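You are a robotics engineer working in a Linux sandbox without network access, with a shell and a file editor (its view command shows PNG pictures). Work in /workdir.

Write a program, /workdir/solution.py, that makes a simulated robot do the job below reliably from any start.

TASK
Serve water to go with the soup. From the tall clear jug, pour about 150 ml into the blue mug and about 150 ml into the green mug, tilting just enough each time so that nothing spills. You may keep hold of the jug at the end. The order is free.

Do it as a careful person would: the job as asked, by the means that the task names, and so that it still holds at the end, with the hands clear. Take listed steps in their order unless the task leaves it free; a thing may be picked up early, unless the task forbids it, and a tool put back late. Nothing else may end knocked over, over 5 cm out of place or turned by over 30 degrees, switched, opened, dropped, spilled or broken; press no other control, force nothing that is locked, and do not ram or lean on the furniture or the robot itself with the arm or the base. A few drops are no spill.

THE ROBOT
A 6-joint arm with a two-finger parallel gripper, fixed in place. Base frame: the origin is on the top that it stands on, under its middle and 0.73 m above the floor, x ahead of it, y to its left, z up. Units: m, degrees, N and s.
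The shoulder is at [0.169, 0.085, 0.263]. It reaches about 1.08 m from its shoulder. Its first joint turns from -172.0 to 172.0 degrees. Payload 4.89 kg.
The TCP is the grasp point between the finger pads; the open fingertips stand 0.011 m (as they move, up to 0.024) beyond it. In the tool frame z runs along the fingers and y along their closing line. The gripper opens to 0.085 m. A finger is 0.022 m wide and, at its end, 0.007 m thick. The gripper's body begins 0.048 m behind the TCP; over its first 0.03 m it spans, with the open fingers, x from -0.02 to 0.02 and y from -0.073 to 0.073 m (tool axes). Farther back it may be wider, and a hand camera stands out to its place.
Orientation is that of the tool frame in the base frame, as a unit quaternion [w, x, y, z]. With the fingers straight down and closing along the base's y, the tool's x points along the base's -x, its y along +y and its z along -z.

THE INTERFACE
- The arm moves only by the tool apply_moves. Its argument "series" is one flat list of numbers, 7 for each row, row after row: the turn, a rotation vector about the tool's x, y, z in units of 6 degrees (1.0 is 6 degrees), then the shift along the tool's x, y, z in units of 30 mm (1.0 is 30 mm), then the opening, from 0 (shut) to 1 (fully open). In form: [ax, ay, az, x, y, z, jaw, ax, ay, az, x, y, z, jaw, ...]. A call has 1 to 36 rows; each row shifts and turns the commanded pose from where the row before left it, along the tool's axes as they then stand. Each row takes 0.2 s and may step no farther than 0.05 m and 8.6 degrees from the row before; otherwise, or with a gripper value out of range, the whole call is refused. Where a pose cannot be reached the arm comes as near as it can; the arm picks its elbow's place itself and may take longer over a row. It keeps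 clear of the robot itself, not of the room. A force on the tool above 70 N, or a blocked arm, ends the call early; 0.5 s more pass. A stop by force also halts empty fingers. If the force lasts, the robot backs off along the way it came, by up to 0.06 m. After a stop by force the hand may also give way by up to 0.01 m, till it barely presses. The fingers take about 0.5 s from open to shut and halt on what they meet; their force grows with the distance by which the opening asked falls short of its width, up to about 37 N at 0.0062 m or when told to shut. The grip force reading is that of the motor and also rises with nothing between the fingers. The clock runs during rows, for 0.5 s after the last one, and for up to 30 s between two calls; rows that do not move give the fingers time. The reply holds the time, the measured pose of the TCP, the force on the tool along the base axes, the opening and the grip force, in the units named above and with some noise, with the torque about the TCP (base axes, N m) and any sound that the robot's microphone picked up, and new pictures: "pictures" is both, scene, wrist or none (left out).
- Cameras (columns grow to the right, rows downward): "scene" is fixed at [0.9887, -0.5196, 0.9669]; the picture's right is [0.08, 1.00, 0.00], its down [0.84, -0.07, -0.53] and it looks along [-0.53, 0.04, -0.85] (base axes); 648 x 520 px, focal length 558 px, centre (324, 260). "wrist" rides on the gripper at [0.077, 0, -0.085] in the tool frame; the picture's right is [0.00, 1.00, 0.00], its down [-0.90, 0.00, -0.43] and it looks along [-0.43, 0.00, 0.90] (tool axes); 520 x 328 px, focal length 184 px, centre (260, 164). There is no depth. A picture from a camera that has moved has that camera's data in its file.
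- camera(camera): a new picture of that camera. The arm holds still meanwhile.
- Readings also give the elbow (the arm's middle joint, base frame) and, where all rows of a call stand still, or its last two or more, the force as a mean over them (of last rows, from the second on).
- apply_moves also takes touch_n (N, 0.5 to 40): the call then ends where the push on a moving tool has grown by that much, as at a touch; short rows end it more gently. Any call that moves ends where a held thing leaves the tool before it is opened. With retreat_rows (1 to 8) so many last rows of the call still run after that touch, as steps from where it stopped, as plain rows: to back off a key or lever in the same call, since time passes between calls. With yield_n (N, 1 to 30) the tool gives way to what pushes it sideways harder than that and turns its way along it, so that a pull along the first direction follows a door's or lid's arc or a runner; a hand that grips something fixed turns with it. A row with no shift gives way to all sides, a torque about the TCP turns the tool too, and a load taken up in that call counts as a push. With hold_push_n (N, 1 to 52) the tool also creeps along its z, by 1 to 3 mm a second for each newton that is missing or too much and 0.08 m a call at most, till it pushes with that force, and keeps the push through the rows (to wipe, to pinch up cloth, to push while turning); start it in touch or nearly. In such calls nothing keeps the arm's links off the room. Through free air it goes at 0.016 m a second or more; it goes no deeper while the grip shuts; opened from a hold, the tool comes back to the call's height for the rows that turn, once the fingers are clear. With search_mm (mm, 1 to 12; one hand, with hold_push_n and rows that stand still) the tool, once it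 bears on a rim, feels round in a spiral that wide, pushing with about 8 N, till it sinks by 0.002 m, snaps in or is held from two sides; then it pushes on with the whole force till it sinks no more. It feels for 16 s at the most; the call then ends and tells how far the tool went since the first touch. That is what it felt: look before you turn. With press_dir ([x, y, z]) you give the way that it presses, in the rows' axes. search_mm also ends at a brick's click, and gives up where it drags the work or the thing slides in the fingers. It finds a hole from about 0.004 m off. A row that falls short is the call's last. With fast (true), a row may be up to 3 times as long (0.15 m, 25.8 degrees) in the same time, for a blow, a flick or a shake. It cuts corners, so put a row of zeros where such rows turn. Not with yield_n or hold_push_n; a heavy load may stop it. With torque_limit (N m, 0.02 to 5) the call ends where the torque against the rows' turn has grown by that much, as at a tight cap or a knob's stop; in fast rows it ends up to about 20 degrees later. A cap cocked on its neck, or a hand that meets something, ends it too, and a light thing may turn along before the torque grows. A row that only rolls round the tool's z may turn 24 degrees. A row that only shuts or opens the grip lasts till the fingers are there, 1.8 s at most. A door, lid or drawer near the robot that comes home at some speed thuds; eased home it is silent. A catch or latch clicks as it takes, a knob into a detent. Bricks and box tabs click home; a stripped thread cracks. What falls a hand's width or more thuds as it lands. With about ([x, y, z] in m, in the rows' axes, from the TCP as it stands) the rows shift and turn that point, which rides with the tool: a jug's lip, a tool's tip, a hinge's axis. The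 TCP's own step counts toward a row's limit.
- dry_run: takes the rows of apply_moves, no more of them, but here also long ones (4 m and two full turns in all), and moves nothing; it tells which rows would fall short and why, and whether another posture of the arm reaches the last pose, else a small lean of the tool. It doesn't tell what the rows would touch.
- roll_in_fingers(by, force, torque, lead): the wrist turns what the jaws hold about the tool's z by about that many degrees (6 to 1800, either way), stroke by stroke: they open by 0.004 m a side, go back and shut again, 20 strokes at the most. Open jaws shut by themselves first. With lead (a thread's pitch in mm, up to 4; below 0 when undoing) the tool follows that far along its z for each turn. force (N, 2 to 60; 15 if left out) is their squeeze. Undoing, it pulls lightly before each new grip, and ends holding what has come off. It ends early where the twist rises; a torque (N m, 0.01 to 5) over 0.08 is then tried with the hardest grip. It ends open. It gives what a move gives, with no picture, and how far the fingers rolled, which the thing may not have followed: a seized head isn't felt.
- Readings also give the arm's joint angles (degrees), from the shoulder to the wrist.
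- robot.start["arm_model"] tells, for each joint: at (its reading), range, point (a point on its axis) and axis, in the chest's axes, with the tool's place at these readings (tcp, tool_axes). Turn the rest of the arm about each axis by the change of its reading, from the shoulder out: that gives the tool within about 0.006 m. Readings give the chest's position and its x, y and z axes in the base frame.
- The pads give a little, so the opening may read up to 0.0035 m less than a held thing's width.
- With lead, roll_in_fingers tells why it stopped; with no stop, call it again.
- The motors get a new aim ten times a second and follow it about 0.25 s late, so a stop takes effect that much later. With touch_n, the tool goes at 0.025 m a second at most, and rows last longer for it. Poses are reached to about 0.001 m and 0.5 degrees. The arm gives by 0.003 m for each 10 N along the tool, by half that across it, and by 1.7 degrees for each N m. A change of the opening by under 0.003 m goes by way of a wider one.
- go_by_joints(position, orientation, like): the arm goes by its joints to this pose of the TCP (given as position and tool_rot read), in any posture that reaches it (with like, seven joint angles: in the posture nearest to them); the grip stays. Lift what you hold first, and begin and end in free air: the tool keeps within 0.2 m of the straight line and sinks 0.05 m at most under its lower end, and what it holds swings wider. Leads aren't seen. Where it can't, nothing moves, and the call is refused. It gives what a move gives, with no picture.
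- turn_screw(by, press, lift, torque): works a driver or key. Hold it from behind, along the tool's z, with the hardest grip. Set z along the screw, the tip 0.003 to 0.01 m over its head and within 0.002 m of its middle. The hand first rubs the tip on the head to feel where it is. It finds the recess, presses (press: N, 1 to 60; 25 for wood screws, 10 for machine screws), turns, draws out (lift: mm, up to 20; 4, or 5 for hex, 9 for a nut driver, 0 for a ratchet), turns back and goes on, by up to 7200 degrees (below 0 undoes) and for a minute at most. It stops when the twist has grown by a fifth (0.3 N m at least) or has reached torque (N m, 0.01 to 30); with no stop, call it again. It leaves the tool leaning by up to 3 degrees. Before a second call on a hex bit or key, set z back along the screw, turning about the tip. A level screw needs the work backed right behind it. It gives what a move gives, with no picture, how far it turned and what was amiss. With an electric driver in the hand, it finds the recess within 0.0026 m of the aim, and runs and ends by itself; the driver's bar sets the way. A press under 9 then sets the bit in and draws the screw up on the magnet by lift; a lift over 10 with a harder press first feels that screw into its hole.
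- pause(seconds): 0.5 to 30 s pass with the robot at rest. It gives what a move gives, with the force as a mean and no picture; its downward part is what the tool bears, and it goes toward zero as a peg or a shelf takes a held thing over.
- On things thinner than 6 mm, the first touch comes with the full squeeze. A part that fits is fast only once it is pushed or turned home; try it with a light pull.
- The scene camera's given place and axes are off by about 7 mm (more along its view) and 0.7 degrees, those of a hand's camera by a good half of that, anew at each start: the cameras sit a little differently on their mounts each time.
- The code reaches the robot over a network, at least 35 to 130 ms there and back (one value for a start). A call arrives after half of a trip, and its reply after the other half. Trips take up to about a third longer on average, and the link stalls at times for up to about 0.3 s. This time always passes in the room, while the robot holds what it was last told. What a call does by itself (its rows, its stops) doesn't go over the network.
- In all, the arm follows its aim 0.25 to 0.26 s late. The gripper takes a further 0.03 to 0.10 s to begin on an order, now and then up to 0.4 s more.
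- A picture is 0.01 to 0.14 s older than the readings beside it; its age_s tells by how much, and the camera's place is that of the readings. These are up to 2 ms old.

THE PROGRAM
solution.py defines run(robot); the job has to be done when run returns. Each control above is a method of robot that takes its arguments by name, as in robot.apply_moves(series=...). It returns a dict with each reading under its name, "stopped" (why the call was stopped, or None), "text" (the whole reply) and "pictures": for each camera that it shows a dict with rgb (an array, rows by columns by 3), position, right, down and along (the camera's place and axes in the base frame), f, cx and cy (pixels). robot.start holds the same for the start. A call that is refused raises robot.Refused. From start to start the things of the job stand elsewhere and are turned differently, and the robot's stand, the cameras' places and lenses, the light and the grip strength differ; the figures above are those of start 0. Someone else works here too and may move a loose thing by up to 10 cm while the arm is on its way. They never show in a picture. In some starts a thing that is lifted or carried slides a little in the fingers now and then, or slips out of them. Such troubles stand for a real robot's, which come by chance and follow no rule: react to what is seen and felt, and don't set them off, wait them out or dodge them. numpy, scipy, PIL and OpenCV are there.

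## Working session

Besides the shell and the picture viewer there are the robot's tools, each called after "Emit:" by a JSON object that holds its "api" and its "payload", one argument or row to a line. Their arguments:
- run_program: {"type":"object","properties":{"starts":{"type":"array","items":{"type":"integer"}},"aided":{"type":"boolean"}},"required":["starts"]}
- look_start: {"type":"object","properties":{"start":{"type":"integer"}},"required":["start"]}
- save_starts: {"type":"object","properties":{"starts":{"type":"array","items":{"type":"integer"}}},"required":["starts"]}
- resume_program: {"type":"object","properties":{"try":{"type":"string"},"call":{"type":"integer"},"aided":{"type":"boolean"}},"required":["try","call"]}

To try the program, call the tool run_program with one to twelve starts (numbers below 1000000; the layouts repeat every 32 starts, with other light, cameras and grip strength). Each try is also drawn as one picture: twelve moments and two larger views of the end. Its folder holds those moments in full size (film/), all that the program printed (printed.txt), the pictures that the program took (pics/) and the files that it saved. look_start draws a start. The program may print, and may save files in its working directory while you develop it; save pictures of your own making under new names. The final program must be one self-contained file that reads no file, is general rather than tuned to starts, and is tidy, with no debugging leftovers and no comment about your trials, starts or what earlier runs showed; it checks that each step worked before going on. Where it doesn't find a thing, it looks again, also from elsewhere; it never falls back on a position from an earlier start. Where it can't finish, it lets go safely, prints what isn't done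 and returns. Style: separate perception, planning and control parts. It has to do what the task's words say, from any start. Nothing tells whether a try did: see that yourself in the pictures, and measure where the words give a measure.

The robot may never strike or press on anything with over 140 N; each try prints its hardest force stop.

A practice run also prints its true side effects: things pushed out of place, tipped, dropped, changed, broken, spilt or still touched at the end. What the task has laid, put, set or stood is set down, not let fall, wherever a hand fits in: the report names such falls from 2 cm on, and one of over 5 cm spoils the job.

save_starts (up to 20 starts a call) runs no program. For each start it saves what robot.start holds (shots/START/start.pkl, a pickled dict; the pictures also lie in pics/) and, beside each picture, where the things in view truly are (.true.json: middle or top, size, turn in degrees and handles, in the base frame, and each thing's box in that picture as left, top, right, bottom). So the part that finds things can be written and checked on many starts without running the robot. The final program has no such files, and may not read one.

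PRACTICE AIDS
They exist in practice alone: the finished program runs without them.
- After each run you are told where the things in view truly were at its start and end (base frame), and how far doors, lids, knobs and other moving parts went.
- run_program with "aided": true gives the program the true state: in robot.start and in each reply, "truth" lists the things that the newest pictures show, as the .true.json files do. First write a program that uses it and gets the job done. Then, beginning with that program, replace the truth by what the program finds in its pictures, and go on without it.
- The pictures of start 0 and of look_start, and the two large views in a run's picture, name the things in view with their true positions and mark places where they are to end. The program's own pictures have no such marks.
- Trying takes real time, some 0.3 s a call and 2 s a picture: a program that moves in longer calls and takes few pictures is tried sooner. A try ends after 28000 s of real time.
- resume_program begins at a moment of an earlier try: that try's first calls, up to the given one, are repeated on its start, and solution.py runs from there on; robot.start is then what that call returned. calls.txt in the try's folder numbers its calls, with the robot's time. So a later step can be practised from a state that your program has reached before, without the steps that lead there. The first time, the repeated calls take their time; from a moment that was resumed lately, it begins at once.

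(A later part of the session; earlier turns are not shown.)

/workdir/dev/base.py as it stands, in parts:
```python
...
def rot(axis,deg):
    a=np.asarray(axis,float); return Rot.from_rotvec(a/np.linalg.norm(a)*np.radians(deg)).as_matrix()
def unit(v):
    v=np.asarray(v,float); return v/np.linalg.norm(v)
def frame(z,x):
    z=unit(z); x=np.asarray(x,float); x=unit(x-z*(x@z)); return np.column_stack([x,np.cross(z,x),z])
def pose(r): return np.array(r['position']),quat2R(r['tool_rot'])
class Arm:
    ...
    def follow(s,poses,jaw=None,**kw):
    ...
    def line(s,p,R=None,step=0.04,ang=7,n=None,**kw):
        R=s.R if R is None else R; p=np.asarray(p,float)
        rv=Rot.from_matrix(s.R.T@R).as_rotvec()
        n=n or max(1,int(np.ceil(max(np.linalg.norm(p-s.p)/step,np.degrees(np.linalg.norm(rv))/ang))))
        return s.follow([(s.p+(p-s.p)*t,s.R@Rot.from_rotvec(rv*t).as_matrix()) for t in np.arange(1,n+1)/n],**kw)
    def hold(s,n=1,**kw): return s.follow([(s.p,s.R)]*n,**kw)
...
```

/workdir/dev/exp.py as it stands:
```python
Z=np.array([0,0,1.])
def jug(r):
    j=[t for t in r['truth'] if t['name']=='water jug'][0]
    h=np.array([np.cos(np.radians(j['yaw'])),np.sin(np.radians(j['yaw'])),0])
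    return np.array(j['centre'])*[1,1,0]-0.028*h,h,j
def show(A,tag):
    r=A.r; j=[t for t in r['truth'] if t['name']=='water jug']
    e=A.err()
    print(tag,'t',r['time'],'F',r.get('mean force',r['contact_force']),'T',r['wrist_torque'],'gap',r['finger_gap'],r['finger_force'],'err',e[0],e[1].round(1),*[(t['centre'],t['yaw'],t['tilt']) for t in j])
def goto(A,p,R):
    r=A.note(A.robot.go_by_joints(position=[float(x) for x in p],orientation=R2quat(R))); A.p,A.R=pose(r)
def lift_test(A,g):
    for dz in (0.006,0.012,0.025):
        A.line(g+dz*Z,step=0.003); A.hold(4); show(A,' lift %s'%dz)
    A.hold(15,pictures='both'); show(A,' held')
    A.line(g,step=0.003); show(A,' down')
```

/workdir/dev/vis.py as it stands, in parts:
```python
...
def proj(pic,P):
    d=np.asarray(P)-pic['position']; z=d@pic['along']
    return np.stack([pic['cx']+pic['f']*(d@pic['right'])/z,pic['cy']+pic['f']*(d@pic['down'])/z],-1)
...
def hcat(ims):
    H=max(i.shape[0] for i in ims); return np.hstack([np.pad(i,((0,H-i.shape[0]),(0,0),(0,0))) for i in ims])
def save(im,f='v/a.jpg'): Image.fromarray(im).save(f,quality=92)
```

Emit:
{"api": "run_program", "payload": {
  "starts": [2,5],
  "aided": true
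}}

```text
start 2: the program ran to its end; ended at 114 s after 61 calls; force stops 0; side effects: none; picture: runs/005_start2/film.png
truly, at the start (base frame, m): water jug middle [0.641, -0.669, 0.105], turned 50.0 degrees; mug middle [0.311, -0.444, 0.048], turned -54.0 degrees; mug middle [0.18, -0.273, 0.048], turned -25.0 degrees; soup spoon middle [0.175, -0.592, 0.038], turned 132.0 degrees; soup bowl middle [0.195, -0.61, 0.028], turned 135.0 degrees; bread slice middle [0.091, -0.541, 0.03]; marrow piece middle [0.032, -0.669, 0.092], turned 135.0 degrees; bread slice middle [0.067, -0.508, 0.039]; tomato piece middle [0.006, -0.592, 0.091], turned 135.0 degrees; bread plate middle [0.085, -0.503, 0.019], turned 135.0 degrees
truly, at the end (base frame, m): water jug middle [0.64, -0.671, 0.105], turned 50.0 degrees; mug middle [0.311, -0.444, 0.048], turned -54.0 degrees; mug middle [0.18, -0.273, 0.048], turned -25.0 degrees
643, -0.667, 0.105], 50.0, 0)
STOPPED stopped in row 8: the force on the tool changed by as much as was asked; the commanded pose now lies on the row's line, as far along as the tool got
B2 t 45.5 F [0.3, 0.1, -0.3] T [0.03, 0.01, 0.0] gap 0.0296 0.1 err [0. 0. 0.] [0. 0. 0.] ([0.643, -0.669, 0.105], 49.0, 0)
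 shut t 51.9 F [2.83, 0.06, 2.43] T [-0.05, 0.16, -0.05] gap 0.0177 17.8 err [ 0.7 -1.   0.5] [-0.3  0.4  0.5] ([0.643, -0.668, 0.105], 49.0, 0)
 lift 0.006 t 54.5 F [-1.5, -1.61, -7.79] T [-0.21, -0.01, 0.04] gap 0.0177 17.0 err [-0.2 -0.9 -2.3] [-0.5  0.2  0.5] ([0.644, -0.668, 0.107], 49.0, 1)
 lift 0.012 t 57.2 F [-1.19, -1.18, -9.94] T [0.08, -0.28, 0.04] gap 0.017 17.1 err [-0.5 -1.2 -2.1] [-0.  -0.3  0.6] ([0.645, -0.666, 0.11], 49.0, 4)
 lift 0.025 t 60.3 F [-0.62, -0.57, -11.57] T [0.3, -0.44, -0.01] gap 0.0191 16.6 err [-0.5 -0.3 -1.4] [0.1 0.1 0.5] ([0.652, -0.659, 0.117], 49.0, 11)
 held t 64.0 F [-0.59, -0.49, -11.42] T [0.29, -0.4, 0.01] gap 0.0191 16.4 err [-0.5 -0.4 -1.3] [0.1 0.1 0.5] ([0.652, -0.659, 0.117], 48.0, 11)
 down t 66.4 F [3.5, 2.3, 1.5] T [-0.17, 0.21, -0.07] gap 0.0175 16.9 err [ 1.3 -0.1  4.4] [-1.   1.1  0.4] ([0.645, -0.667, 0.107], 49.0, 2)
 off t 72.2 F [0.4, -0.2, -0.1] T [0.0, 0.0, 0.0] gap 0.0303 0.1 err [ 8.   5.  -2.5] [-1.6  2.7  0.4] ([0.643, -0.667, 0.105], 53.0, 0)
B3 t 81.6 F [-0.5, 1.4, 0.2] T [-0.02, -0.02, -0.01] gap 0.0175 0.1 err [-0.5  2.1 -0.6] [ 0.3 -0.3  0.1] ([0.643, -0.667, 0.105], 53.0, 0)
 shut t 93.7 F [2.52, -1.75, 0.59] T [0.29, -0.14, 0.1] gap 0.0794 0.1 err [ 1.6  1.6 -1.7] [ 1.6 -0.5 -0.2] ([0.642, -0.668, 0.105], 55.0, 0)
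 lift 0.006 t 96.4 F [0.0, -0.02, -14.19] T [0.68, -0.6, -0.01] gap 0.0809 0.0 err [ 0.2  1.6 -3.2] [ 1.4 -1.  -0. ] ([0.641, -0.668, 0.109], 55.0, 1)
 lift 0.012 t 99.1 F [-0.01, 0.2, -14.35] T [0.66, -0.59, -0.02] gap 0.0811 0.0 err [ 0.5  1.3 -3.2] [ 1.4 -1.  -0. ] ([0.641, -0.668, 0.115], 55.0, 1)
 lift 0.025 t 102.1 F [-0.1, 0.02, -14.17] T [0.65, -0.57, 0.01] gap 0.0811 0.0 err [ 0.4  0.8 -3. ] [ 1.4 -1.  -0. ] ([0.641, -0.668, 0.128], 55.0, 1)
 held t 105.8 F [-0.03, 0.1, -14.24] T [0.66, -0.58, -0.01] gap 0.0811 0.1 err [ 0.4  0.8 -3. ] [ 1.4 -1.  -0. ] ([0.641, -0.668, 0.128], 55.0, 1)
 down t 108.3 F [0.4, 4.6, -2.5] T [0.06, -0.53, -0.03] gap 0.0836 0.1 err [0.9 0.6 1.8] [-0.1 -1.1 -0. ] ([0.64, -0.669, 0.105], 51.0, 1)
 off t 114.2 F [-0.8, -1.7, 0.7] T [0.0, -0.02, 0.03] gap 0.0169 0.1 err [-0.8  0.7  0.6] [ 0.3 -0.  -0.2] ([0.64, -0.671, 0.105], 50.0, 0)

start 5: the program ran to its end; ended at 66 s after 35 calls; force stops 0; side effects: none; picture: runs/005_start5/film.png
truly, at the start (base frame, m): water jug middle [0.719, -0.636, 0.105], turned 121.0 degrees; mug middle [0.414, -0.479, 0.048], turned -31.0 degrees; mug middle [0.24, -0.159, 0.048], turned -130.0 degrees; soup spoon middle [0.175, -0.521, 0.038], turned 132.0 degrees; soup bowl middle [0.195, -0.54, 0.028], turned 135.0 degrees; bread slice middle [0.091, -0.47, 0.03]; bread slice middle [0.067, -0.437, 0.039]; bread plate middle [0.085, -0.432, 0.019], turned 135.0 degrees; tomato piece middle [0.006, -0.521, 0.091], turned 135.0 degrees; bread slice middle [0.035, -0.422, 0.029]
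truly, at the end (base frame, m): water jug middle [0.719, -0.636, 0.105], turned 121.0 degrees; mug middle [0.414, -0.479, 0.048], turned -31.0 degrees; mug middle [0.24, -0.159, 0.048], turned -130.0 degrees; tumbler middle [0.544, -0.827, 0.046], turned 135.0 degrees
Adeep 10 t 11.0 F [0.3, 0.2, 0.2] T [-0.01, -0.02, -0.02] gap 0.0599 0.0 err [-0.2  0.2 -0.5] [-0.2 -0.1  0.1] ([0.719, -0.636, 0.105], 121.0, 0)
 shut t 14.2 F [-0.03, -0.01, 0.31] T [-0.06, 0.01, 0.05] gap 0.0191 17.8 err [-0.2  0.3 -0.5] [-0.2  0.  -0. ] ([0.719, -0.636, 0.105], 121.0, 0)
 lift 0.006 t 16.7 F [0.38, -1.0, -7.54] T [-0.05, -0.04, 0.01] gap 0.0191 17.9 err [ 0.1 -0.9 -1.6] [-0.3 -0.1  0. ] ([0.718, -0.635, 0.107], 121.0, 2)
 lift 0.012 t 19.5 F [0.73, -1.58, -7.58] T [-0.1, -0.05, -0.01] gap 0.0191 17.8 err [ 0.3 -1.4  0.1] [-0.3 -0.1 -0. ] ([0.717, -0.634, 0.111], 121.0, 5)
 lift 0.025 t 22.4 F [0.44, -1.78, -7.89] T [-0.12, 0.04, -0.02] gap 0.0191 17.8 err [ 0.9 -0.8 -0.8] [-0.5 -0.  -0. ] ([0.715, -0.63, 0.116], 121.0, 9)
 held t 26.0 F [0.41, -1.38, -7.56] T [-0.12, 0.03, -0.03] gap 0.0191 17.7 err [ 0.9 -0.8 -0.8] [-0.5 -0.  -0. ] ([0.715, -0.63, 0.116], 121.0, 9)
 down t 28.5 F [-1.3, 1.5, -0.9] T [-0.16, -0.15, 0.0] gap 0.0191 17.7 err [-0.1 -0.1  2.1] [-0.5 -0.3  0.1] ([0.719, -0.636, 0.106], 121.0, 0)
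 off t 35.3 F [-0.4, 0.5, -0.1] T [-0.02, -0.01, -0.02] gap 0.0592 0.1 err [0.3 1.3 1.1] [-0.3  0.2  0. ] ([0.718, -0.635, 0.105], 121.0, 0)
STOPPED stopped in row 8: the force on the tool changed by as much as was asked; the commanded pose now lies on the row's line, as far along as the tool got
Adeep 45 t 43.0 F [-0.3, 0.4, 0.8] T [0.01, 0.02, 0.02] gap 0.0592 0.1 err [0. 0. 0.] [0. 0. 0.] ([0.719, -0.636, 0.105], 121.0, 0)
 shut t 46.4 F [-0.23, 0.14, 0.35] T [0.12, 0.06, -0.03] gap 0.022 16.7 err [0.  0.2 0.3] [0. 0. 0.] ([0.719, -0.636, 0.105], 121.0, 0)
 lift 0.006 t 49.0 F [0.69, -1.58, -8.44] T [-0.01, 0.0, -0.06] gap 0.022 16.0 err [ 0.3 -1.2 -1.7] [ 0.   0.1 -0. ] ([0.719, -0.636, 0.107], 121.0, 2)
 lift 0.012 t 51.5 F [0.49, -1.08, -6.8] T [-0.1, -0.08, 0.01] gap 0.022 15.9 err [-0.3 -0.7 -1.9] [-0.2 -0.1 -0.1] ([0.717, -0.633, 0.11], 121.0, 4)
 lift 0.025 t 54.5 F [0.32, -0.73, -11.21] T [0.38, 0.23, -0.02] gap 0.0216 16.4 err [-0.2  0.2 -3.1] [0.6 0.4 0. ] ([0.715, -0.629, 0.115], 121.0, 9)
 held t 58.1 F [0.24, -0.56, -11.21] T [0.38, 0.2, 0.0] gap 0.0216 16.6 err [-0.2  0.2 -3. ] [0.6 0.4 0. ] ([0.715, -0.629, 0.115], 121.0, 9)
 down t 60.5 F [-2.1, 1.9, 1.9] T [-0.11, 0.02, 0.03] gap 0.0216 16.2 err [-0.2  1.2  1.1] [-0.5 -0.2 -0.1] ([0.719, -0.636, 0.105], 121.0, 0)
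 off t 66.3 F [0.5, -0.6, 0.0] T [-0.01, 0.0, 0.03] gap 0.0598 0.1 err [0.3 0.8 0. ] [-0.1  0.3 -0. ] ([0.719, -0.636, 0.105], 121.0, 0)
```

```bash
cd /workdir; for d in $(ls -d runs/* | tail -2); do echo $d; cat $d/printed.txt; done
```

```text
runs/005_start2
B1 t 10.8 F [0.6, 0.0, -0.5] T [-0.01, 0.03, 0.04] gap 0.0384 0.1 err [-1.4 -0.5  0.7] [0.2 0.2 0.1] ([0.641, -0.669, 0.105], 50.0, 0)
 shut t 17.0 F [2.22, 2.55, 0.52] T [0.14, -0.15, -0.02] gap 0.0149 16.4 err [-1.2  0.2  0.6] [0.1 0.2 0.1] ([0.64, -0.669, 0.105], 50.0, 0)
 lift 0.006 t 19.6 F [-1.0, -1.25, -9.84] T [0.39, -0.27, -0.02] gap 0.0153 17.5 err [-1.3 -0.6 -0.7] [0.5 0.1 0. ] ([0.641, -0.669, 0.107], 50.0, 2)
 lift 0.012 t 22.5 F [-0.43, -0.71, -9.69] T [0.41, -0.32, -0.01] gap 0.0157 18.6 err [-1.4 -0.1  0.2] [0.6 0.  0. ] ([0.643, -0.667, 0.111], 50.0, 5)
 lift 0.025 t 25.6 F [-0.62, -0.21, -11.59] T [0.59, -0.48, 0.0] gap 0.0172 22.2 err [-0.3  0.3 -0.5] [ 1.  -0.3  0. ] ([0.646, -0.663, 0.117], 50.0, 10)
 held t 29.2 F [-0.44, -0.35, -11.49] T [0.62, -0.49, 0.0] gap 0.0172 22.6 err [-0.3  0.3 -0.4] [ 0.9 -0.3  0.1] ([0.646, -0.663, 0.117], 50.0, 10)
 down t 31.8 F [2.4, 3.3, -2.6] T [-0.03, 0.0, -0.04] gap 0.0151 17.1 err [-0.4  0.4  1.4] [-0.3  0.6  0.1] ([0.642, -0.668, 0.106], 50.0, 1)
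 off t 37.9 F [1.0, -0.9, 0.1] T [0.03, 0.03, -0.01] gap 0.0384 0.0 err [-0.3 -1.   0.3] [0.2 0.3 0.2] ([0.643, -0.667, 0.105], 50.0, 0)
STOPPED stopped in row 8: the force on the tool changed by as much as was asked; the commanded pose now lies on the row's line, as far along as the tool got
B2 t 45.5 F [0.3, 0.1, -0.3] T [0.03, 0.01, 0.0] gap 0.0296 0.1 err [0. 0. 0.] [0. 0. 0.] ([0.643, -0.669, 0.105], 49.0, 0)
 shut t 51.9 F [2.83, 0.06, 2.43] T [-0.05, 0.16, -0.05] gap 0.0177 17.8 err [ 0.7 -1.   0.5] [-0.3  0.4  0.5] ([0.643, -0.668, 0.105], 49.0, 0)
 lift 0.006 t 54.5 F [-1.5, -1.61, -7.79] T [-0.21, -0.01, 0.04] gap 0.0177 17.0 err [-0.2 -0.9 -2.3] [-0.5  0.2  0.5] ([0.644, -0.668, 0.107], 49.0, 1)
 lift 0.012 t 57.2 F [-1.19, -1.18, -9.94] T [0.08, -0.28, 0.04] gap 0.017 17.1 err [-0.5 -1.2 -2.1] [-0.  -0.3  0.6] ([0.645, -0.666, 0.11], 49.0, 4)
 lift 0.025 t 60.3 F [-0.62, -0.57, -11.57] T [0.3, -0.44, -0.01] gap 0.0191 16.6 err [-0.5 -0.3 -1.4] [0.1 0.1 0.5] ([0.652, -0.659, 0.117], 49.0, 11)
 held t 64.0 F [-0.59, -0.49, -11.42] T [0.29, -0.4, 0.01] gap 0.0191 16.4 err [-0.5 -0.4 -1.3] [0.1 0.1 0.5] ([0.652, -0.659, 0.117], 48.0, 11)
 down t 66.4 F [3.5, 2.3, 1.5] T [-0.17, 0.21, -0.07] gap 0.0175 16.9 err [ 1.3 -0.1  4.4] [-1.   1.1  0.4] ([0.645, -0.667, 0.107], 49.0, 2)
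 off t 72.2 F [0.4, -0.2, -0.1] T [0.0, 0.0, 0.0] gap 0.0303 0.1 err [ 8.   5.  -2.5] [-1.6  2.7  0.4] ([0.643, -0.667, 0.105], 53.0, 0)
B3 t 81.6 F [-0.5, 1.4, 0.2] T [-0.02, -0.02, -0.01] gap 0.0175 0.1 err [-0.5  2.1 -0.6] [ 0.3 -0.3  0.1] ([0.643, -0.667, 0.105], 53.0, 0)
 shut t 93.7 F [2.52, -1.75, 0.59] T [0.29, -0.14, 0.1] gap 0.0794 0.1 err [ 1.6  1.6 -1.7] [ 1.6 -0.5 -0.2] ([0.642, -0.668, 0.105], 55.0, 0)
 lift 0.006 t 96.4 F [0.0, -0.02, -14.19] T [0.68, -0.6, -0.01] gap 0.0809 0.0 err [ 0.2  1.6 -3.2] [ 1.4 -1.  -0. ] ([0.641, -0.668, 0.109], 55.0, 1)
 lift 0.012 t 99.1 F [-0.01, 0.2, -14.35] T [0.66, -0.59, -0.02] gap 0.0811 0.0 err [ 0.5  1.3 -3.2] [ 1.4 -1.  -0. ] ([0.641, -0.668, 0.115], 55.0, 1)
 lift 0.025 t 102.1 F [-0.1, 0.02, -14.17] T [0.65, -0.57, 0.01] gap 0.0811 0.0 err [ 0.4  0.8 -3. ] [ 1.4 -1.  -0. ] ([0.641, -0.668, 0.128], 55.0, 1)
 held t 105.8 F [-0.03, 0.1, -14.24] T [0.66, -0.58, -0.01] gap 0.0811 0.1 err [ 0.4  0.8 -3. ] [ 1.4 -1.  -0. ] ([0.641, -0.668, 0.128], 55.0, 1)
 down t 108.3 F [0.4, 4.6, -2.5] T [0.06, -0.53, -0.03] gap 0.0836 0.1 err [0.9 0.6 1.8] [-0.1 -1.1 -0. ] ([0.64, -0.669, 0.105], 51.0, 1)
 off t 114.2 F [-0.8, -1.7, 0.7] T [0.0, -0.02, 0.03] gap 0.0169 0.1 err [-0.8  0.7  0.6] [ 0.3 -0.  -0.2] ([0.64, -0.671, 0.105], 50.0, 0)
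runs/005_start5
Adeep 10 t 11.0 F [0.3, 0.2, 0.2] T [-0.01, -0.02, -0.02] gap 0.0599 0.0 err [-0.2  0.2 -0.5] [-0.2 -0.1  0.1] ([0.719, -0.636, 0.105], 121.0, 0)
 shut t 14.2 F [-0.03, -0.01, 0.31] T [-0.06, 0.01, 0.05] gap 0.0191 17.8 err [-0.2  0.3 -0.5] [-0.2  0.  -0. ] ([0.719, -0.636, 0.105], 121.0, 0)
 lift 0.006 t 16.7 F [0.38, -1.0, -7.54] T [-0.05, -0.04, 0.01] gap 0.0191 17.9 err [ 0.1 -0.9 -1.6] [-0.3 -0.1  0. ] ([0.718, -0.635, 0.107], 121.0, 2)
 lift 0.012 t 19.5 F [0.73, -1.58, -7.58] T [-0.1, -0.05, -0.01] gap 0.0191 17.8 err [ 0.3 -1.4  0.1] [-0.3 -0.1 -0. ] ([0.717, -0.634, 0.111], 121.0, 5)
 lift 0.025 t 22.4 F [0.44, -1.78, -7.89] T [-0.12, 0.04, -0.02] gap 0.0191 17.8 err [ 0.9 -0.8 -0.8] [-0.5 -0.  -0. ] ([0.715, -0.63, 0.116], 121.0, 9)
 held t 26.0 F [0.41, -1.38, -7.56] T [-0.12, 0.03, -0.03] gap 0.0191 17.7 err [ 0.9 -0.8 -0.8] [-0.5 -0.  -0. ] ([0.715, -0.63, 0.116], 121.0, 9)
 down t 28.5 F [-1.3, 1.5, -0.9] T [-0.16, -0.15, 0.0] gap 0.0191 17.7 err [-0.1 -0.1  2.1] [-0.5 -0.3  0.1] ([0.719, -0.636, 0.106], 121.0, 0)
 off t 35.3 F [-0.4, 0.5, -0.1] T [-0.02, -0.01, -0.02] gap 0.0592 0.1 err [0.3 1.3 1.1] [-0.3  0.2  0. ] ([0.718, -0.635, 0.105], 121.0, 0)
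STOPPED stopped in row 8: the force on the tool changed by as much as was asked; the commanded pose now lies on the row's line, as far along as the tool got
Adeep 45 t 43.0 F [-0.3, 0.4, 0.8] T [0.01, 0.02, 0.02] gap 0.0592 0.1 err [0. 0. 0.] [0. 0. 0.] ([0.719, -0.636, 0.105], 121.0, 0)
 shut t 46.4 F [-0.23, 0.14, 0.35] T [0.12, 0.06, -0.03] gap 0.022 16.7 err [0.  0.2 0.3] [0. 0. 0.] ([0.719, -0.636, 0.105], 121.0, 0)
 lift 0.006 t 49.0 F [0.69, -1.58, -8.44] T [-0.01, 0.0, -0.06] gap 0.022 16.0 err [ 0.3 -1.2 -1.7] [ 0.   0.1 -0. ] ([0.719, -0.636, 0.107], 121.0, 2)
 lift 0.012 t 51.5 F [0.49, -1.08, -6.8] T [-0.1, -0.08, 0.01] gap 0.022 15.9 err [-0.3 -0.7 -1.9] [-0.2 -0.1 -0.1] ([0.717, -0.633, 0.11], 121.0, 4)
 lift 0.025 t 54.5 F [0.32, -0.73, -11.21] T [0.38, 0.23, -0.02] gap 0.0216 16.4 err [-0.2  0.2 -3.1] [0.6 0.4 0. ] ([0.715, -0.629, 0.115], 121.0, 9)
 held t 58.1 F [0.24, -0.56, -11.21] T [0.38, 0.2, 0.0] gap 0.0216 16.6 err [-0.2  0.2 -3. ] [0.6 0.4 0. ] ([0.715, -0.629, 0.115], 121.0, 9)
 down t 60.5 F [-2.1, 1.9, 1.9] T [-0.11, 0.02, 0.03] gap 0.0216 16.2 err [-0.2  1.2  1.1] [-0.5 -0.2 -0.1] ([0.719, -0.636, 0.105], 121.0, 0)
 off t 66.3 F [0.5, -0.6, 0.0] T [-0.01, 0.0, 0.03] gap 0.0598 0.1 err [0.3 0.8 0. ] [-0.1  0.3 -0. ] ([0.719, -0.636, 0.105], 121.0, 0)
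```

```bash
cd /workdir; python3 -c "
import sys; sys.path.insert(0,'dev')
from vis import *
L=pickle.load(open('runs/005_start2/log.pkl','rb'))
P=[r['pictures'] for r in L[1:] if 'wrist' in r['pictures']]
up=lambda im,k:cv2.resize(im,None,fx=k,fy=k,interpolation=cv2.INTER_CUBIC)
def sc(p):
    q=proj(p['scene'],[0.68,-0.6,0.12]).astype(int); return up(p['scene']['rgb'][q[1]-82:q[1]+82,q[0]-100:q[0]+100],3)
save(np.vstack([hcat([up(P[i]['wrist']['rgb'],1.5),sc(P[i])]) for i in (1,5)]))
"
```

```text
(no output)
```

View /workdir/v/a.jpg

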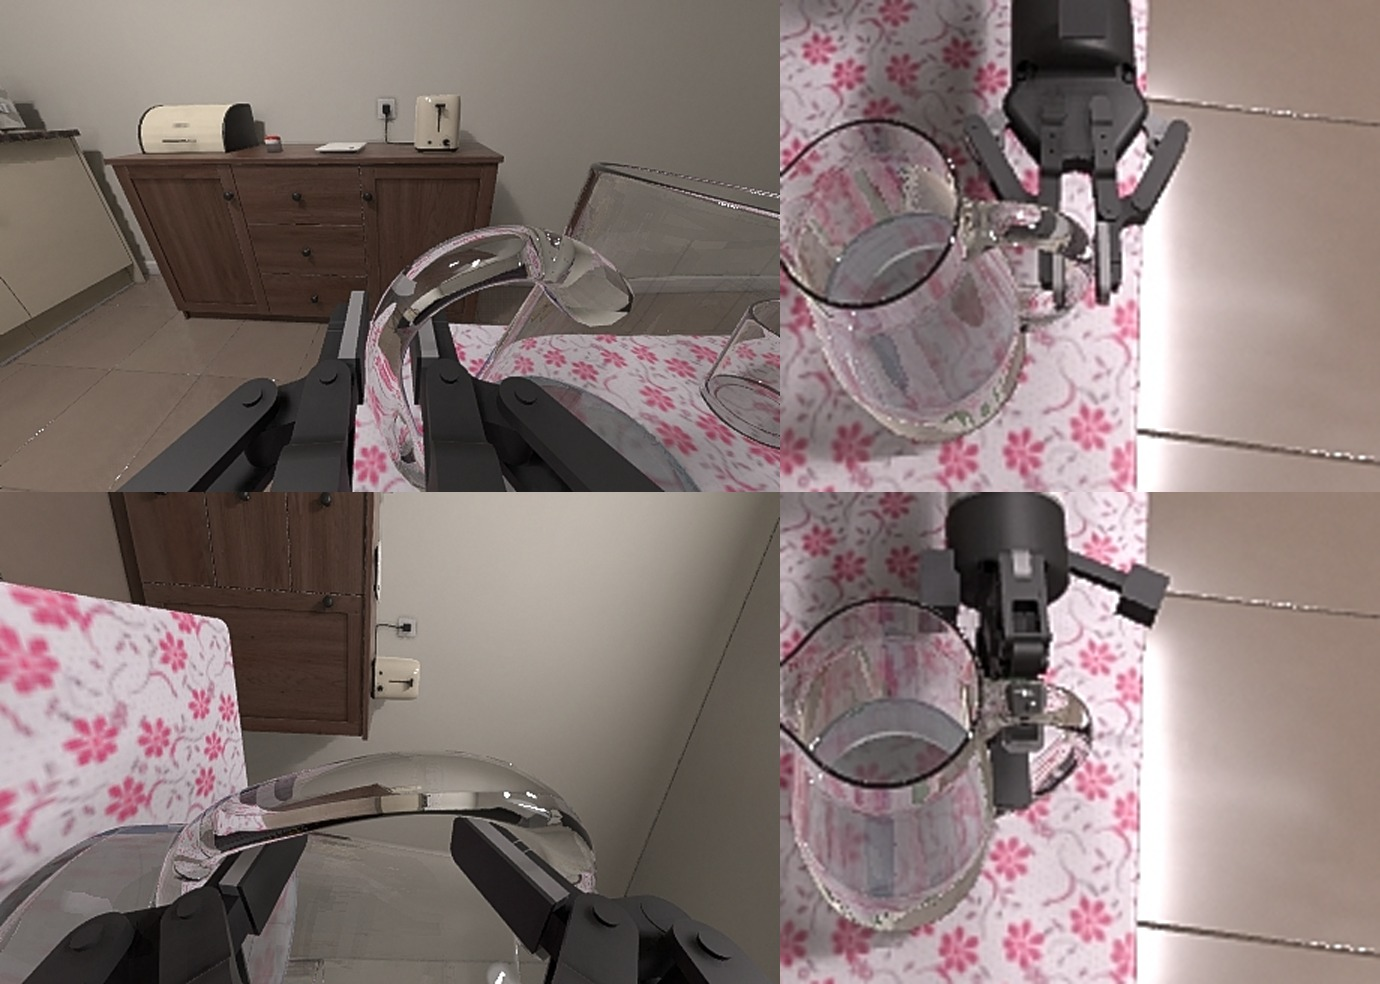

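```bash
cd /workdir; cat > dev/e4.py <<'EOF'
def run(robot):
    A=Arm(robot)
    A.hold(6,jaw=0); print(A.r['finger_gap'],A.r['finger_force'])
EOF
cat dev/base.py dev/exp.py dev/e4.py > solution.py
cat > dev/kin.py <<'EOF'
import numpy as np
L1,L2,D4,D5,D6=0.425,0.3922,0.134,0.1,0.242
B=np.array([0.06,0,0.263])
LIM=np.radians([[-170,170],[-95,112],[2,164],[-66,273],[-170,170],[-175,175]])
def Rz(a): return np.array([[np.cos(a),-np.sin(a),0],[np.sin(a),np.cos(a),0],[0,0,1]])
def Ry(a): return np.array([[np.cos(a),0,np.sin(a)],[0,1,0],[-np.sin(a),0,np.cos(a)]])
def Rx(a): return np.array([[1,0,0],[0,np.cos(a),-np.sin(a)],[0,np.sin(a),np.cos(a)]])
def fk(q):
    q1,q2,q3,q4,q5,q6=q; ph=q2+q3-q4
    W=B+Rz(q1)@np.array([L1*np.sin(q2)+L2*np.sin(q2+q3)+D5*np.cos(ph),D4,L1*np.cos(q2)+L2*np.cos(q2+q3)-D5*np.sin(ph)])
    R=Rz(q1)@Ry(ph)@Rx(-(q5-np.pi/2))@Rz(-q6)@np.diag([-1,1,-1])
    return W+D6*R[:,2],R
def ik(p,R):
    W=p-D6*R[:,2]-B; d=np.hypot(W[0],W[1]); out=[]
    if d<D4: return out
    q1=np.arctan2(W[1],W[0])-np.arcsin(D4/d); M=Rz(-q1)@R@np.diag([-1,1,-1]); x=np.sqrt(d*d-D4*D4)
    for s in (1,-1):
        q5=s*np.arccos(np.clip(M[1,2]*-1,-1,1))
        ph=np.arctan2(s*M[0,2],s*M[2,2]); N=Rx(q5-np.pi/2)@Ry(-ph)@M; q6=-np.arctan2(N[1,0],N[0,0])
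        a,b=x-D5*np.cos(ph),W[2]+D5*np.sin(ph); c=(a*a+b*b-L1*L1-L2*L2)/(2*L1*L2)
        if abs(c)>1: continue
        q3=np.arccos(c); q2=np.arctan2(a,b)-np.arctan2(L2*np.sin(q3),L1+L2*np.cos(q3))
        q4=(q2+q3-ph-LIM[3,0])%(2*np.pi)+LIM[3,0]
        q=np.array([q1,q2,q3,q4,q5,q6])
        if np.all(q>LIM[:,0]) and np.all(q<LIM[:,1]): out.append(q)
    return out
EOF
python3 -c "
import sys; sys.path.insert(0,'dev')
from kin import *; from base import *
for f in ['runs/005_start2/log.pkl','runs/003_start24/log.pkl']:
  L=pickle.load(open(f,'rb'))
  for r in L[::9]:
    q=np.radians(np.delete(r['joint angles'],2)); p,R=fk(q); p2,R2=pose(r)
    print(np.round((p-p2)*1000,1),np.degrees(Rot.from_matrix(R@R2.T).magnitude()).round(2),np.degrees(q).round(),[np.degrees(x).round() for x in ik(p2,R2)])
import json
for s in range(32):
    j=json.load(open(f'shots/{s}/pics/000_scene.true.json'))['things'][0]; y=np.radians(j['yaw']); h=np.array([np.cos(y),np.sin(y)]); c=np.array(j['centre'][:2])-.028*h-B[:2]
    print(s,'D %.2f rel %d handle %.2f'%(np.linalg.norm(c),(j['yaw']-np.degrees(np.arctan2(c[1],c[0]))+180)%360-180,np.linalg.norm(c+.105*h)),end=' | ')
print(set(str(pickle.load(open(f'shots/{s}/start.pkl','rb'))['chest position'][2].__round__(3)) for s in range(40)),set(str(pickle.load(open(f'shots/{s}/start.pkl','rb'))['arm_model']['point'][0]) for s in range(40)))
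"
```

```text
[-0.1 -0.6 -0.4] 0.0 [-76.  15.  84.  98.  90. -76.] [array([-76.,  15.,  84.,  98.,  90., -76.]), array([-76.,  46.,  34., 261., -90., 104.])]
[0.6 0.2 0.2] 0.09 [-58.  53.  81.  44. -72.  -0.] [array([-58.,  53.,  81.,  44., -72.,  -0.])]
[ 0.6  0.6 -0.2] 0.09 [-58.  53.  81.  44. -72.  -1.] [array([-58.,  53.,  81.,  44., -72.,  -1.])]
[ 0.5  0.2 -0.2] 0.1 [-58.  53.  76.  39. -72.  45.] [array([ -58.,   73.,   70.,  233.,   72., -135.]), array([-58.,  53.,  77.,  39., -72.,  45.])]
[ 0.1 -0.2 -0.2] 0.1 [-58.  51.  76.  37. -72.  45.] [array([ -58.,   71.,   72.,  232.,   72., -135.]), array([-58.,  51.,  76.,  37., -72.,  45.])]
[ 0.5  0.  -0.5] 0.15 [-61.  56.  79.  45. -66. -94.] [array([-61.,  77.,  70., 237.,  66.,  85.]), array([-61.,  56.,  79.,  45., -66., -95.])]
[ 0.1  0.2 -0.3] 0.05 [-61.  55.  79.  44. -66. -93.] [array([-61.,  76.,  70., 236.,  66.,  87.]), array([-61.,  55.,  79.,  44., -66., -93.])]
[ 0.2  0.4 -0.8] 0.1 [-65. -12. 114. 102.  90. -65.] [array([-65., -13., 114., 102.,  90., -65.])]
[-0.3 -0.4  0.1] 0.03 [-88.  32.  89.  91.  34.  55.] [array([-88.,  32.,  89.,  91.,  34.,  55.]), array([ -88.,   61.,   51.,  262.,  -34., -125.])]
[ 0.2  0.3 -0.4] 0.1 [ -48.   34.  134.   85. -112.   -2.] [array([ -48.,   34.,  134.,   85., -112.,   -2.])]
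[0.6 0.2 0.5] 0.08 [ -48.    7.  132.   58. -111.   -4.] [array([ -48.,    7.,  132.,   57., -111.,   -4.])]
0 D 0.88 rel 16 handle 0.98 | 1 D 1.00 rel -71 handle 1.04 | 2 D 0.89 rel 100 handle 0.88 | 3 D 0.88 rel 76 handle 0.92 | 4 D 0.84 rel 105 handle 0.82 | 5 D 0.94 rel 165 handle 0.84 | 6 D 0.95 rel 64 handle 1.00 | 7 D 0.77 rel 118 handle 0.73 | 8 D 0.79 rel 104 handle 0.77 | 9 D 0.87 rel 31 handle 0.96 | 10 D 0.82 rel -118 handle 0.78 | 11 D 1.01 rel 86 handle 1.02 | 12 D 0.83 rel -36 handle 0.92 | 13 D 0.85 rel 94 handle 0.85 | 14 D 0.87 rel 9 handle 0.97 | 15 D 0.73 rel -66 handle 0.78 | 16 D 0.83 rel -168 handle 0.73 | 17 D 1.00 rel -65 handle 1.05 | 18 D 0.80 rel 15 handle 0.91 | 19 D 0.82 rel 47 handle 0.90 | 20 D 0.76 rel -159 handle 0.66 | 21 D 0.79 rel 16 handle 0.89 | 22 D 0.91 rel 55 handle 0.97 | 23 D 0.82 rel -159 handle 0.72 | 24 D 0.70 rel 159 handle 0.61 | 25 D 0.77 rel -92 handle 0.77 | 26 D 0.93 rel 117 handle 0.89 | 27 D 0.96 rel -108 handle 0.93 | 28 D 0.74 rel -19 handle 0.84 | 29 D 0.81 rel 79 handle 0.84 | 30 D 0.98 rel -81 handle 1.00 | 31 D 0.89 rel 137 handle 0.82 | {'0.263'} {'[0.06, 0.0, 0.0]'}
```

Emit:
{"api": "run_program", "payload": {
  "starts": [0,2,5,34,66,98],
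  "aided": true
}}

```text
start 0: the program ran to its end; ended at 2 s after 1 calls; force stops 0; side effects: none; picture: runs/006_start0/film.png
truly, at the start (base frame, m): water jug middle [0.694, -0.651, 0.105], turned -30.0 degrees; mug middle [0.441, -0.458, 0.048], turned -83.0 degrees; mug middle [0.361, -0.252, 0.048], turned 61.0 degrees
truly, at the end (base frame, m): water jug middle [0.694, -0.651, 0.105], turned -30.0 degrees; mug middle [0.441, -0.458, 0.048], turned -83.0 degrees; mug middle [0.361, -0.252, 0.048], turned 61.0 degrees
0.0 29.5

start 2: the program ran to its end; ended at 3 s after 1 calls; force stops 0; side effects: none; picture: runs/006_start2/film.png
truly, at the start (base frame, m): water jug middle [0.641, -0.669, 0.105], turned 50.0 degrees; mug middle [0.311, -0.444, 0.048], turned -54.0 degrees; mug middle [0.18, -0.273, 0.048], turned -25.0 degrees; soup spoon middle [0.175, -0.592, 0.038], turned 132.0 degrees; soup bowl middle [0.195, -0.61, 0.028], turned 135.0 degrees; bread slice middle [0.091, -0.541, 0.03]; marrow piece middle [0.032, -0.669, 0.092], turned 135.0 degrees; bread slice middle [0.067, -0.508, 0.039]; tomato piece middle [0.006, -0.592, 0.091], turned 135.0 degrees; bread plate middle [0.085, -0.503, 0.019], turned 135.0 degrees
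truly, at the end (base frame, m): water jug middle [0.641, -0.669, 0.105], turned 50.0 degrees; mug middle [0.311, -0.444, 0.048], turned -54.0 degrees; mug middle [0.18, -0.273, 0.048], turned -25.0 degrees; soup spoon middle [0.175, -0.592, 0.038], turned 132.0 degrees; soup bowl middle [0.195, -0.61, 0.028], turned 135.0 degrees; bread slice middle [0.091, -0.541, 0.03]; marrow piece middle [0.032, -0.669, 0.092], turned 135.0 degrees; bread slice middle [0.067, -0.508, 0.039]; tomato piece middle [0.006, -0.592, 0.091], turned 135.0 degrees; bread plate middle [0.085, -0.503, 0.019], turned 135.0 degrees
0.0 18.5

start 5: the program ran to its end; ended at 2 s after 1 calls; force stops 0; side effects: none; picture: runs/006_start5/film.png
truly, at the start (base frame, m): water jug middle [0.719, -0.636, 0.105], turned 121.0 degrees; mug middle [0.414, -0.479, 0.048], turned -31.0 degrees; mug middle [0.24, -0.159, 0.048], turned -130.0 degrees; soup spoon middle [0.175, -0.521, 0.038], turned 132.0 degrees; soup bowl middle [0.195, -0.54, 0.028], turned 135.0 degrees; bread slice middle [0.091, -0.47, 0.03]; bread slice middle [0.067, -0.437, 0.039]; bread plate middle [0.085, -0.432, 0.019], turned 135.0 degrees; tomato piece middle [0.006, -0.521, 0.091], turned 135.0 degrees; bread slice middle [0.035, -0.422, 0.029]
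truly, at the end (base frame, m): water jug middle [0.719, -0.636, 0.105], turned 121.0 degrees; mug middle [0.414, -0.479, 0.048], turned -31.0 degrees; mug middle [0.24, -0.159, 0.048], turned -130.0 degrees; soup spoon middle [0.175, -0.521, 0.038], turned 132.0 degrees; soup bowl middle [0.195, -0.54, 0.028], turned 135.0 degrees; bread slice middle [0.091, -0.47, 0.03]; bread slice middle [0.067, -0.437, 0.039]; bread plate middle [0.085, -0.432, 0.019], turned 135.0 degrees; tomato piece middle [0.006, -0.521, 0.091], turned 135.0 degrees; bread slice middle [0.035, -0.422, 0.029]
0.0 20.8

start 34: the program ran to its end; ended at 2 s after 1 calls; force stops 0; side effects: none; picture: runs/006_start34/film.png
truly, at the start (base frame, m): water jug middle [0.641, -0.669, 0.105], turned 50.0 degrees; mug middle [0.311, -0.444, 0.048], turned -54.0 degrees; mug middle [0.18, -0.273, 0.048], turned -25.0 degrees; marrow piece middle [-0.022, -0.546, 0.094], turned 135.0 degrees; marrow piece middle [-0.012, -0.564, 0.093], turned 135.0 degrees; marrow piece middle [-0.071, -0.554, 0.095], turned 135.0 degrees; marrow piece middle [0.034, -0.577, 0.094], turned 135.0 degrees; pumpkin piece middle [-0.058, -0.57, 0.092], turned 135.0 degrees; tomato piece middle [-0.041, -0.593, 0.092], turned 135.0 degrees; tomato piece middle [0.006, -0.592, 0.091], turned 135.0 degrees; bottle cap middle [-0.181, -0.592, 0.143], turned 131.0 degrees; marrow piece middle [-0.038, -0.618, 0.095], turned 135.0 degrees; onion piece middle [-0.065, -0.602, 0.093], turned 135.0 degrees; tomato piece middle [0.01, -0.622, 0.095], turned 135.0 degrees; onion piece middle [-0.087, -0.59, 0.093], turned 135.0 degrees; cabbage piece middle [-0.058, -0.624, 0.095], turned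 135.0 degrees
truly, at the end (base frame, m): water jug middle [0.641, -0.669, 0.105], turned 50.0 degrees; mug middle [0.311, -0.444, 0.048], turned -54.0 degrees; mug middle [0.18, -0.273, 0.048], turned -25.0 degrees; marrow piece middle [-0.022, -0.546, 0.094], turned 135.0 degrees; marrow piece middle [-0.012, -0.564, 0.093], turned 135.0 degrees; marrow piece middle [-0.071, -0.554, 0.095], turned 135.0 degrees; marrow piece middle [0.034, -0.577, 0.094], turned 135.0 degrees; pumpkin piece middle [-0.058, -0.57, 0.092], turned 135.0 degrees; tomato piece middle [-0.041, -0.593, 0.092], turned 135.0 degrees; tomato piece middle [0.006, -0.592, 0.091], turned 135.0 degrees; bottle cap middle [-0.181, -0.592, 0.143], turned 131.0 degrees; marrow piece middle [-0.038, -0.618, 0.095], turned 135.0 degrees; onion piece middle [-0.065, -0.602, 0.093], turned 135.0 degrees; tomato piece middle [0.01, -0.622, 0.095], turned 135.0 degrees; onion piece middle [-0.087, -0.59, 0.093], turned 135.0 degrees; cabbage piece middle [-0.058, -0.624, 0.095], turned 135.0 degrees
0.0001 30.6

start 66: the program ran to its end; ended at 2 s after 1 calls; force stops 0; side effects: none; picture: runs/006_start66/film.png
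truly, at the start (base frame, m): water jug middle [0.641, -0.669, 0.105], turned 50.0 degrees; mug middle [0.311, -0.444, 0.048], turned -54.0 degrees; mug middle [0.18, -0.273, 0.048], turned -25.0 degrees; marrow piece middle [-0.022, -0.546, 0.094], turned 135.0 degrees; marrow piece middle [-0.012, -0.564, 0.093], turned 135.0 degrees; marrow piece middle [-0.071, -0.554, 0.095], turned 135.0 degrees; marrow piece middle [0.034, -0.577, 0.094], turned 135.0 degrees; pumpkin piece middle [-0.058, -0.57, 0.092], turned 135.0 degrees; tomato piece middle [0.006, -0.592, 0.091], turned 135.0 degrees; tomato piece middle [-0.041, -0.593, 0.092], turned 135.0 degrees; onion piece middle [-0.065, -0.602, 0.093], turned 135.0 degrees; onion piece middle [-0.087, -0.59, 0.093], turned 135.0 degrees; marrow piece middle [-0.038, -0.618, 0.095], turned 135.0 degrees; tomato piece middle [0.01, -0.622, 0.095], turned 135.0 degrees; green pepper piece middle [0.034, -0.622, 0.094], turned 135.0 degrees; cabbage piece middle [-0.058, -0.624, 0.095], turned 135.0 degrees
truly, at the end (base frame, m): water jug middle [0.641, -0.669, 0.105], turned 50.0 degrees; mug middle [0.311, -0.444, 0.048], turned -54.0 degrees; mug middle [0.18, -0.273, 0.048], turned -25.0 degrees; marrow piece middle [-0.022, -0.546, 0.094], turned 135.0 degrees; marrow piece middle [-0.012, -0.564, 0.093], turned 135.0 degrees; marrow piece middle [-0.071, -0.554, 0.095], turned 135.0 degrees; marrow piece middle [0.034, -0.577, 0.094], turned 135.0 degrees; pumpkin piece middle [-0.058, -0.57, 0.092], turned 135.0 degrees; tomato piece middle [0.006, -0.592, 0.091], turned 135.0 degrees; tomato piece middle [-0.041, -0.593, 0.092], turned 135.0 degrees; onion piece middle [-0.065, -0.602, 0.093],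 turned 135.0 degrees; onion piece middle [-0.087, -0.59, 0.093], turned 135.0 degrees; marrow piece middle [-0.038, -0.618, 0.095], turned 135.0 degrees; tomato piece middle [0.01, -0.622, 0.095], turned 135.0 degrees; green pepper piece middle [0.034, -0.622, 0.094], turned 135.0 degrees; cabbage piece middle [-0.058, -0.624, 0.095], turned 135.0 degrees
0.0 19.6

start 98: the program ran to its end; ended at 2 s after 1 calls; force stops 0; side effects: none; picture: runs/006_start98/film.png
truly, at the start (base frame, m): water jug middle [0.641, -0.669, 0.105], turned 50.0 degrees; mug middle [0.311, -0.444, 0.048], turned -54.0 degrees; mug middle [0.18, -0.273, 0.048], turned -25.0 degrees; marrow piece middle [0.034, -0.577, 0.094], turned 135.0 degrees; marrow piece middle [-0.022, -0.546, 0.094], turned 135.0 degrees; marrow piece middle [-0.012, -0.564, 0.093], turned 135.0 degrees; tomato piece middle [0.006, -0.592, 0.091], turned 135.0 degrees; green pepper piece middle [0.034, -0.622, 0.094], turned 135.0 degrees; marrow piece middle [0.054, -0.637, 0.093], turned 135.0 degrees; tomato piece middle [0.01, -0.622, 0.095], turned 135.0 degrees; tomato piece middle [-0.041, -0.593, 0.092], turned 135.0 degrees; pumpkin piece middle [-0.058, -0.57, 0.092], turned 135.0 degrees; bread slice middle [0.067, -0.508, 0.039]; marrow piece middle [-0.071, -0.554, 0.095], turned 135.0 degrees; marrow piece middle [-0.038, -0.618, 0.095], turned 135.0 degrees; marrow piece middle [0.032, -0.669, 0.092], turned 135.0 degrees
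truly, at the end (base frame, m): water jug middle [0.641, -0.669, 0.105], turned 50.0 degrees; mug middle [0.311, -0.444, 0.048], turned -54.0 degrees; mug middle [0.18, -0.273, 0.048], turned -25.0 degrees; marrow piece middle [0.034, -0.577, 0.094], turned 135.0 degrees; marrow piece middle [-0.022, -0.546, 0.094], turned 135.0 degrees; marrow piece middle [-0.012, -0.564, 0.093], turned 135.0 degrees; tomato piece middle [0.006, -0.592, 0.091], turned 135.0 degrees; green pepper piece middle [0.034, -0.622, 0.094], turned 135.0 degrees; marrow piece middle [0.054, -0.637, 0.093], turned 135.0 degrees; tomato piece middle [0.01, -0.622, 0.095], turned 135.0 degrees; tomato piece middle [-0.041, -0.593, 0.092], turned 135.0 degrees; pumpkin piece middle [-0.058, -0.57, 0.092], turned 135.0 degrees; bread slice middle [0.067, -0.508, 0.039]; marrow piece middle [-0.071, -0.554, 0.095], turned 135.0 degrees; marrow piece middle [-0.038, -0.618, 0.095], turned 135.0 degrees; marrow piece middle [0.032, -0.669, 0.092], turned 135.0 degrees
0.0 30.4
```

```bash
cd /workdir; cat >> dev/exp.py <<'EOF'
import builtins
_LOG=open('out.txt','w')
def print(*a,**k): builtins.print(*a,file=_LOG,flush=True)
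def jug_frame(r):
    """jug pose (origin foot centre, x to handle, z up) from the truth"""
    j=[t for t in r['truth'] if t['name']=='water jug'][0]
    c=np.array(j['centre']); d=np.array(j['handles'][0])-c
    hh=unit(d*[1,1,0]) if j['tilt']<50 else np.array([np.cos(np.radians(j['yaw'])),np.sin(np.radians(j['yaw'])),0])
    el=np.degrees(np.arctan2(d[2],d@hh))-np.degrees(np.arctan2(0.029,0.081))
    return c,hh,el,j
def turn_about(A,pt,axis,deg,shift=(0,0,0),step=3,**kw):
    n=max(1,int(np.ceil(max(abs(deg)/step,np.linalg.norm(shift)/0.01)))); p,R=A.p,A.R
    return A.follow([(pt+rot(axis,deg*t)@(p-pt)+np.array(shift)*t,rot(axis,deg*t)@R) for t in np.arange(1,n+1)/n],**kw)
def hold_test(A,name,rt,zt,up,beta,yaw,dep,j0,j1,tilts=(20,40,55,65,40,0)):
    c,h,j=jug(A.r); n=np.cross(Z,h)
    y=h*np.cos(np.radians(up))+Z*np.sin(np.radians(up)); x=np.cross(y,-n)
    if x@(Z+h*0.9)<0: x=-x
    z=-n*np.cos(np.radians(beta))-x*np.sin(np.radians(beta))
    R=frame(z,x); R=rot(R[:,0],yaw*np.sign(np.cross(R[:,0],z)@-h))@R; z=R[:,2]
    g=c+rt*h+zt*Z+dep*z; pre=g-0.08*z
    goto(A,[pre[0],pre[1],0.35],R)
    A.line(pre,R,jaw=j0); A.line(g,R,step=0.01,touch_n=5); print(name,'short',np.linalg.norm(A.p-g).round(4)); g=A.p
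    A.hold(1,jaw=(j0+j1)/2); A.hold(5,jaw=j1); show(A,' shut'); R0=A.R
    def rel(tag):
        cc,hh,el,j=jug_frame(A.r); p,R=pose(A.r); tool=np.degrees(Rot.from_matrix(R@R0.T).as_rotvec())@-n
        print(tag,'F',A.r['mean force'],'Tn %.2f'%(np.array(A.r['wrist_torque'])@-n),'gap',A.r['finger_gap'],A.r['finger_force'],'tool %.1f tilt %d (%.1f) yaw %d'%(tool,j['tilt'],el,j['yaw']),'handle in tool',(R.T@(np.array(j['handles'][0])-p)*1000).round(),'centre',(R.T@(cc-p)*1000).round(),'foot',j['foot_top_z'][0]); return el
    rel('  0')
    for k in range(4):
        el=jug_frame(A.r)[2]
        turn_about(A,A.p,-n,-el,shift=(0,0,0.012),step=2); A.hold(4); el=rel('  up')
    A.line(A.p+0.06*Z,step=0.01); A.hold(4,pictures='both'); cur=rel('  high')
    for t in tilts:
        turn_about(A,A.p,-n,t-cur if t<60 else min(t-cur,12)); A.hold(5,**({'pictures':'both'} if t==65 else {})); cur=rel('  tilt %d'%t)
    turn_about(A,A.p,-n,-cur); A.hold(3)
    j=jug_frame(A.r)[3]
    A.line(A.p-(j['foot_top_z'][0]+0.003)*Z,step=0.008); A.line(A.p,R0,ang=2); A.hold(3); show(A,' down')
    A.hold(2,jaw=(j0+j1)/2);A.hold(4,jaw=j0); A.line(A.p-0.08*z,step=0.015); A.line([A.p[0],A.p[1],0.35],pictures='scene'); show(A,' off')
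EOF
cat > dev/e5.py <<'EOF'
def run(robot):
    A=Arm(robot)
    A.line([A.p[0],A.p[1],0.42])
    if abs(A.p[0]-0.3304)<0.002:
        hold_test(A,'V1',0.108,0.14,0,0,0,0.0,0.45,0)
        hold_test(A,'V2',0.104,0.122,-12,35,0,0.0,0.45,0)
    else:
        hold_test(A,'V3',0.107,0.135,0,0,8,0.03,0.36,0)
        hold_test(A,'V4',0.107,0.132,0,35,0,0.012,0.4,0)
    A.save()
EOF
cat dev/base.py dev/exp.py dev/e5.py > solution.py
```

```text
(no output)
```

Emit:
{"api": "run_program", "payload": {
  "starts": [2,66],
  "aided": true
}}

```text
start 2: the program ran to its end; ended at 136 s after 73 calls; force stops 0; side effects: none; picture: runs/007_start2/film.png
truly, at the start (base frame, m): water jug middle [0.641, -0.669, 0.105], turned 50.0 degrees; mug middle [0.311, -0.444, 0.048], turned -54.0 degrees; mug middle [0.18, -0.273, 0.048], turned -25.0 degrees; soup spoon middle [0.175, -0.592, 0.038], turned 132.0 degrees; soup bowl middle [0.195, -0.61, 0.028], turned 135.0 degrees; bread slice middle [0.091, -0.541, 0.03]; marrow piece middle [0.032, -0.669, 0.092], turned 135.0 degrees; bread slice middle [0.067, -0.508, 0.039]; tomato piece middle [0.006, -0.592, 0.091], turned 135.0 degrees; bread plate middle [0.085, -0.503, 0.019], turned 135.0 degrees
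truly, at the end (base frame, m): water jug middle [0.637, -0.663, 0.105], turned 33.0 degrees; mug middle [0.311, -0.444, 0.048], turned -54.0 degrees; mug middle [0.18, -0.273, 0.048], turned -25.0 degrees

start 66: the program ran to its end; ended at 134 s after 73 calls; force stops 0; side effects: water jug broken; spilled 600 ml or g; something was spilt; picture: runs/007_start66/film.png
truly, at the start (base frame, m): water jug middle [0.641, -0.669, 0.105], turned 50.0 degrees; mug middle [0.311, -0.444, 0.048], turned -54.0 degrees; mug middle [0.18, -0.273, 0.048], turned -25.0 degrees; marrow piece middle [-0.022, -0.546, 0.094], turned 135.0 degrees; marrow piece middle [-0.012, -0.564, 0.093], turned 135.0 degrees; marrow piece middle [-0.071, -0.554, 0.095], turned 135.0 degrees; marrow piece middle [0.034, -0.577, 0.094], turned 135.0 degrees; pumpkin piece middle [-0.058, -0.57, 0.092], turned 135.0 degrees; tomato piece middle [0.006, -0.592, 0.091], turned 135.0 degrees; tomato piece middle [-0.041, -0.593, 0.092], turned 135.0 degrees; onion piece middle [-0.065, -0.602, 0.093], turned 135.0 degrees; onion piece middle [-0.087, -0.59, 0.093], turned 135.0 degrees; marrow piece middle [-0.038, -0.618, 0.095], turned 135.0 degrees; tomato piece middle [0.01, -0.622, 0.095], turned 135.0 degrees; green pepper piece middle [0.034, -0.622, 0.094], turned 135.0 degrees; cabbage piece middle [-0.058, -0.624, 0.095], turned 135.0 degrees
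truly, at the end (base frame, m): water jug middle [0.828, -0.379, -0.216], turned 100.0 degrees; mug middle [0.311, -0.444, 0.048], turned -54.0 degrees; mug middle [0.18, -0.273, 0.048], turned -25.0 degrees; tumbler middle [0.544, -0.898, 0.046], turned 135.0 degrees; tumbler middle [0.424, -0.849, 0.046], turned 135.0 degrees
```

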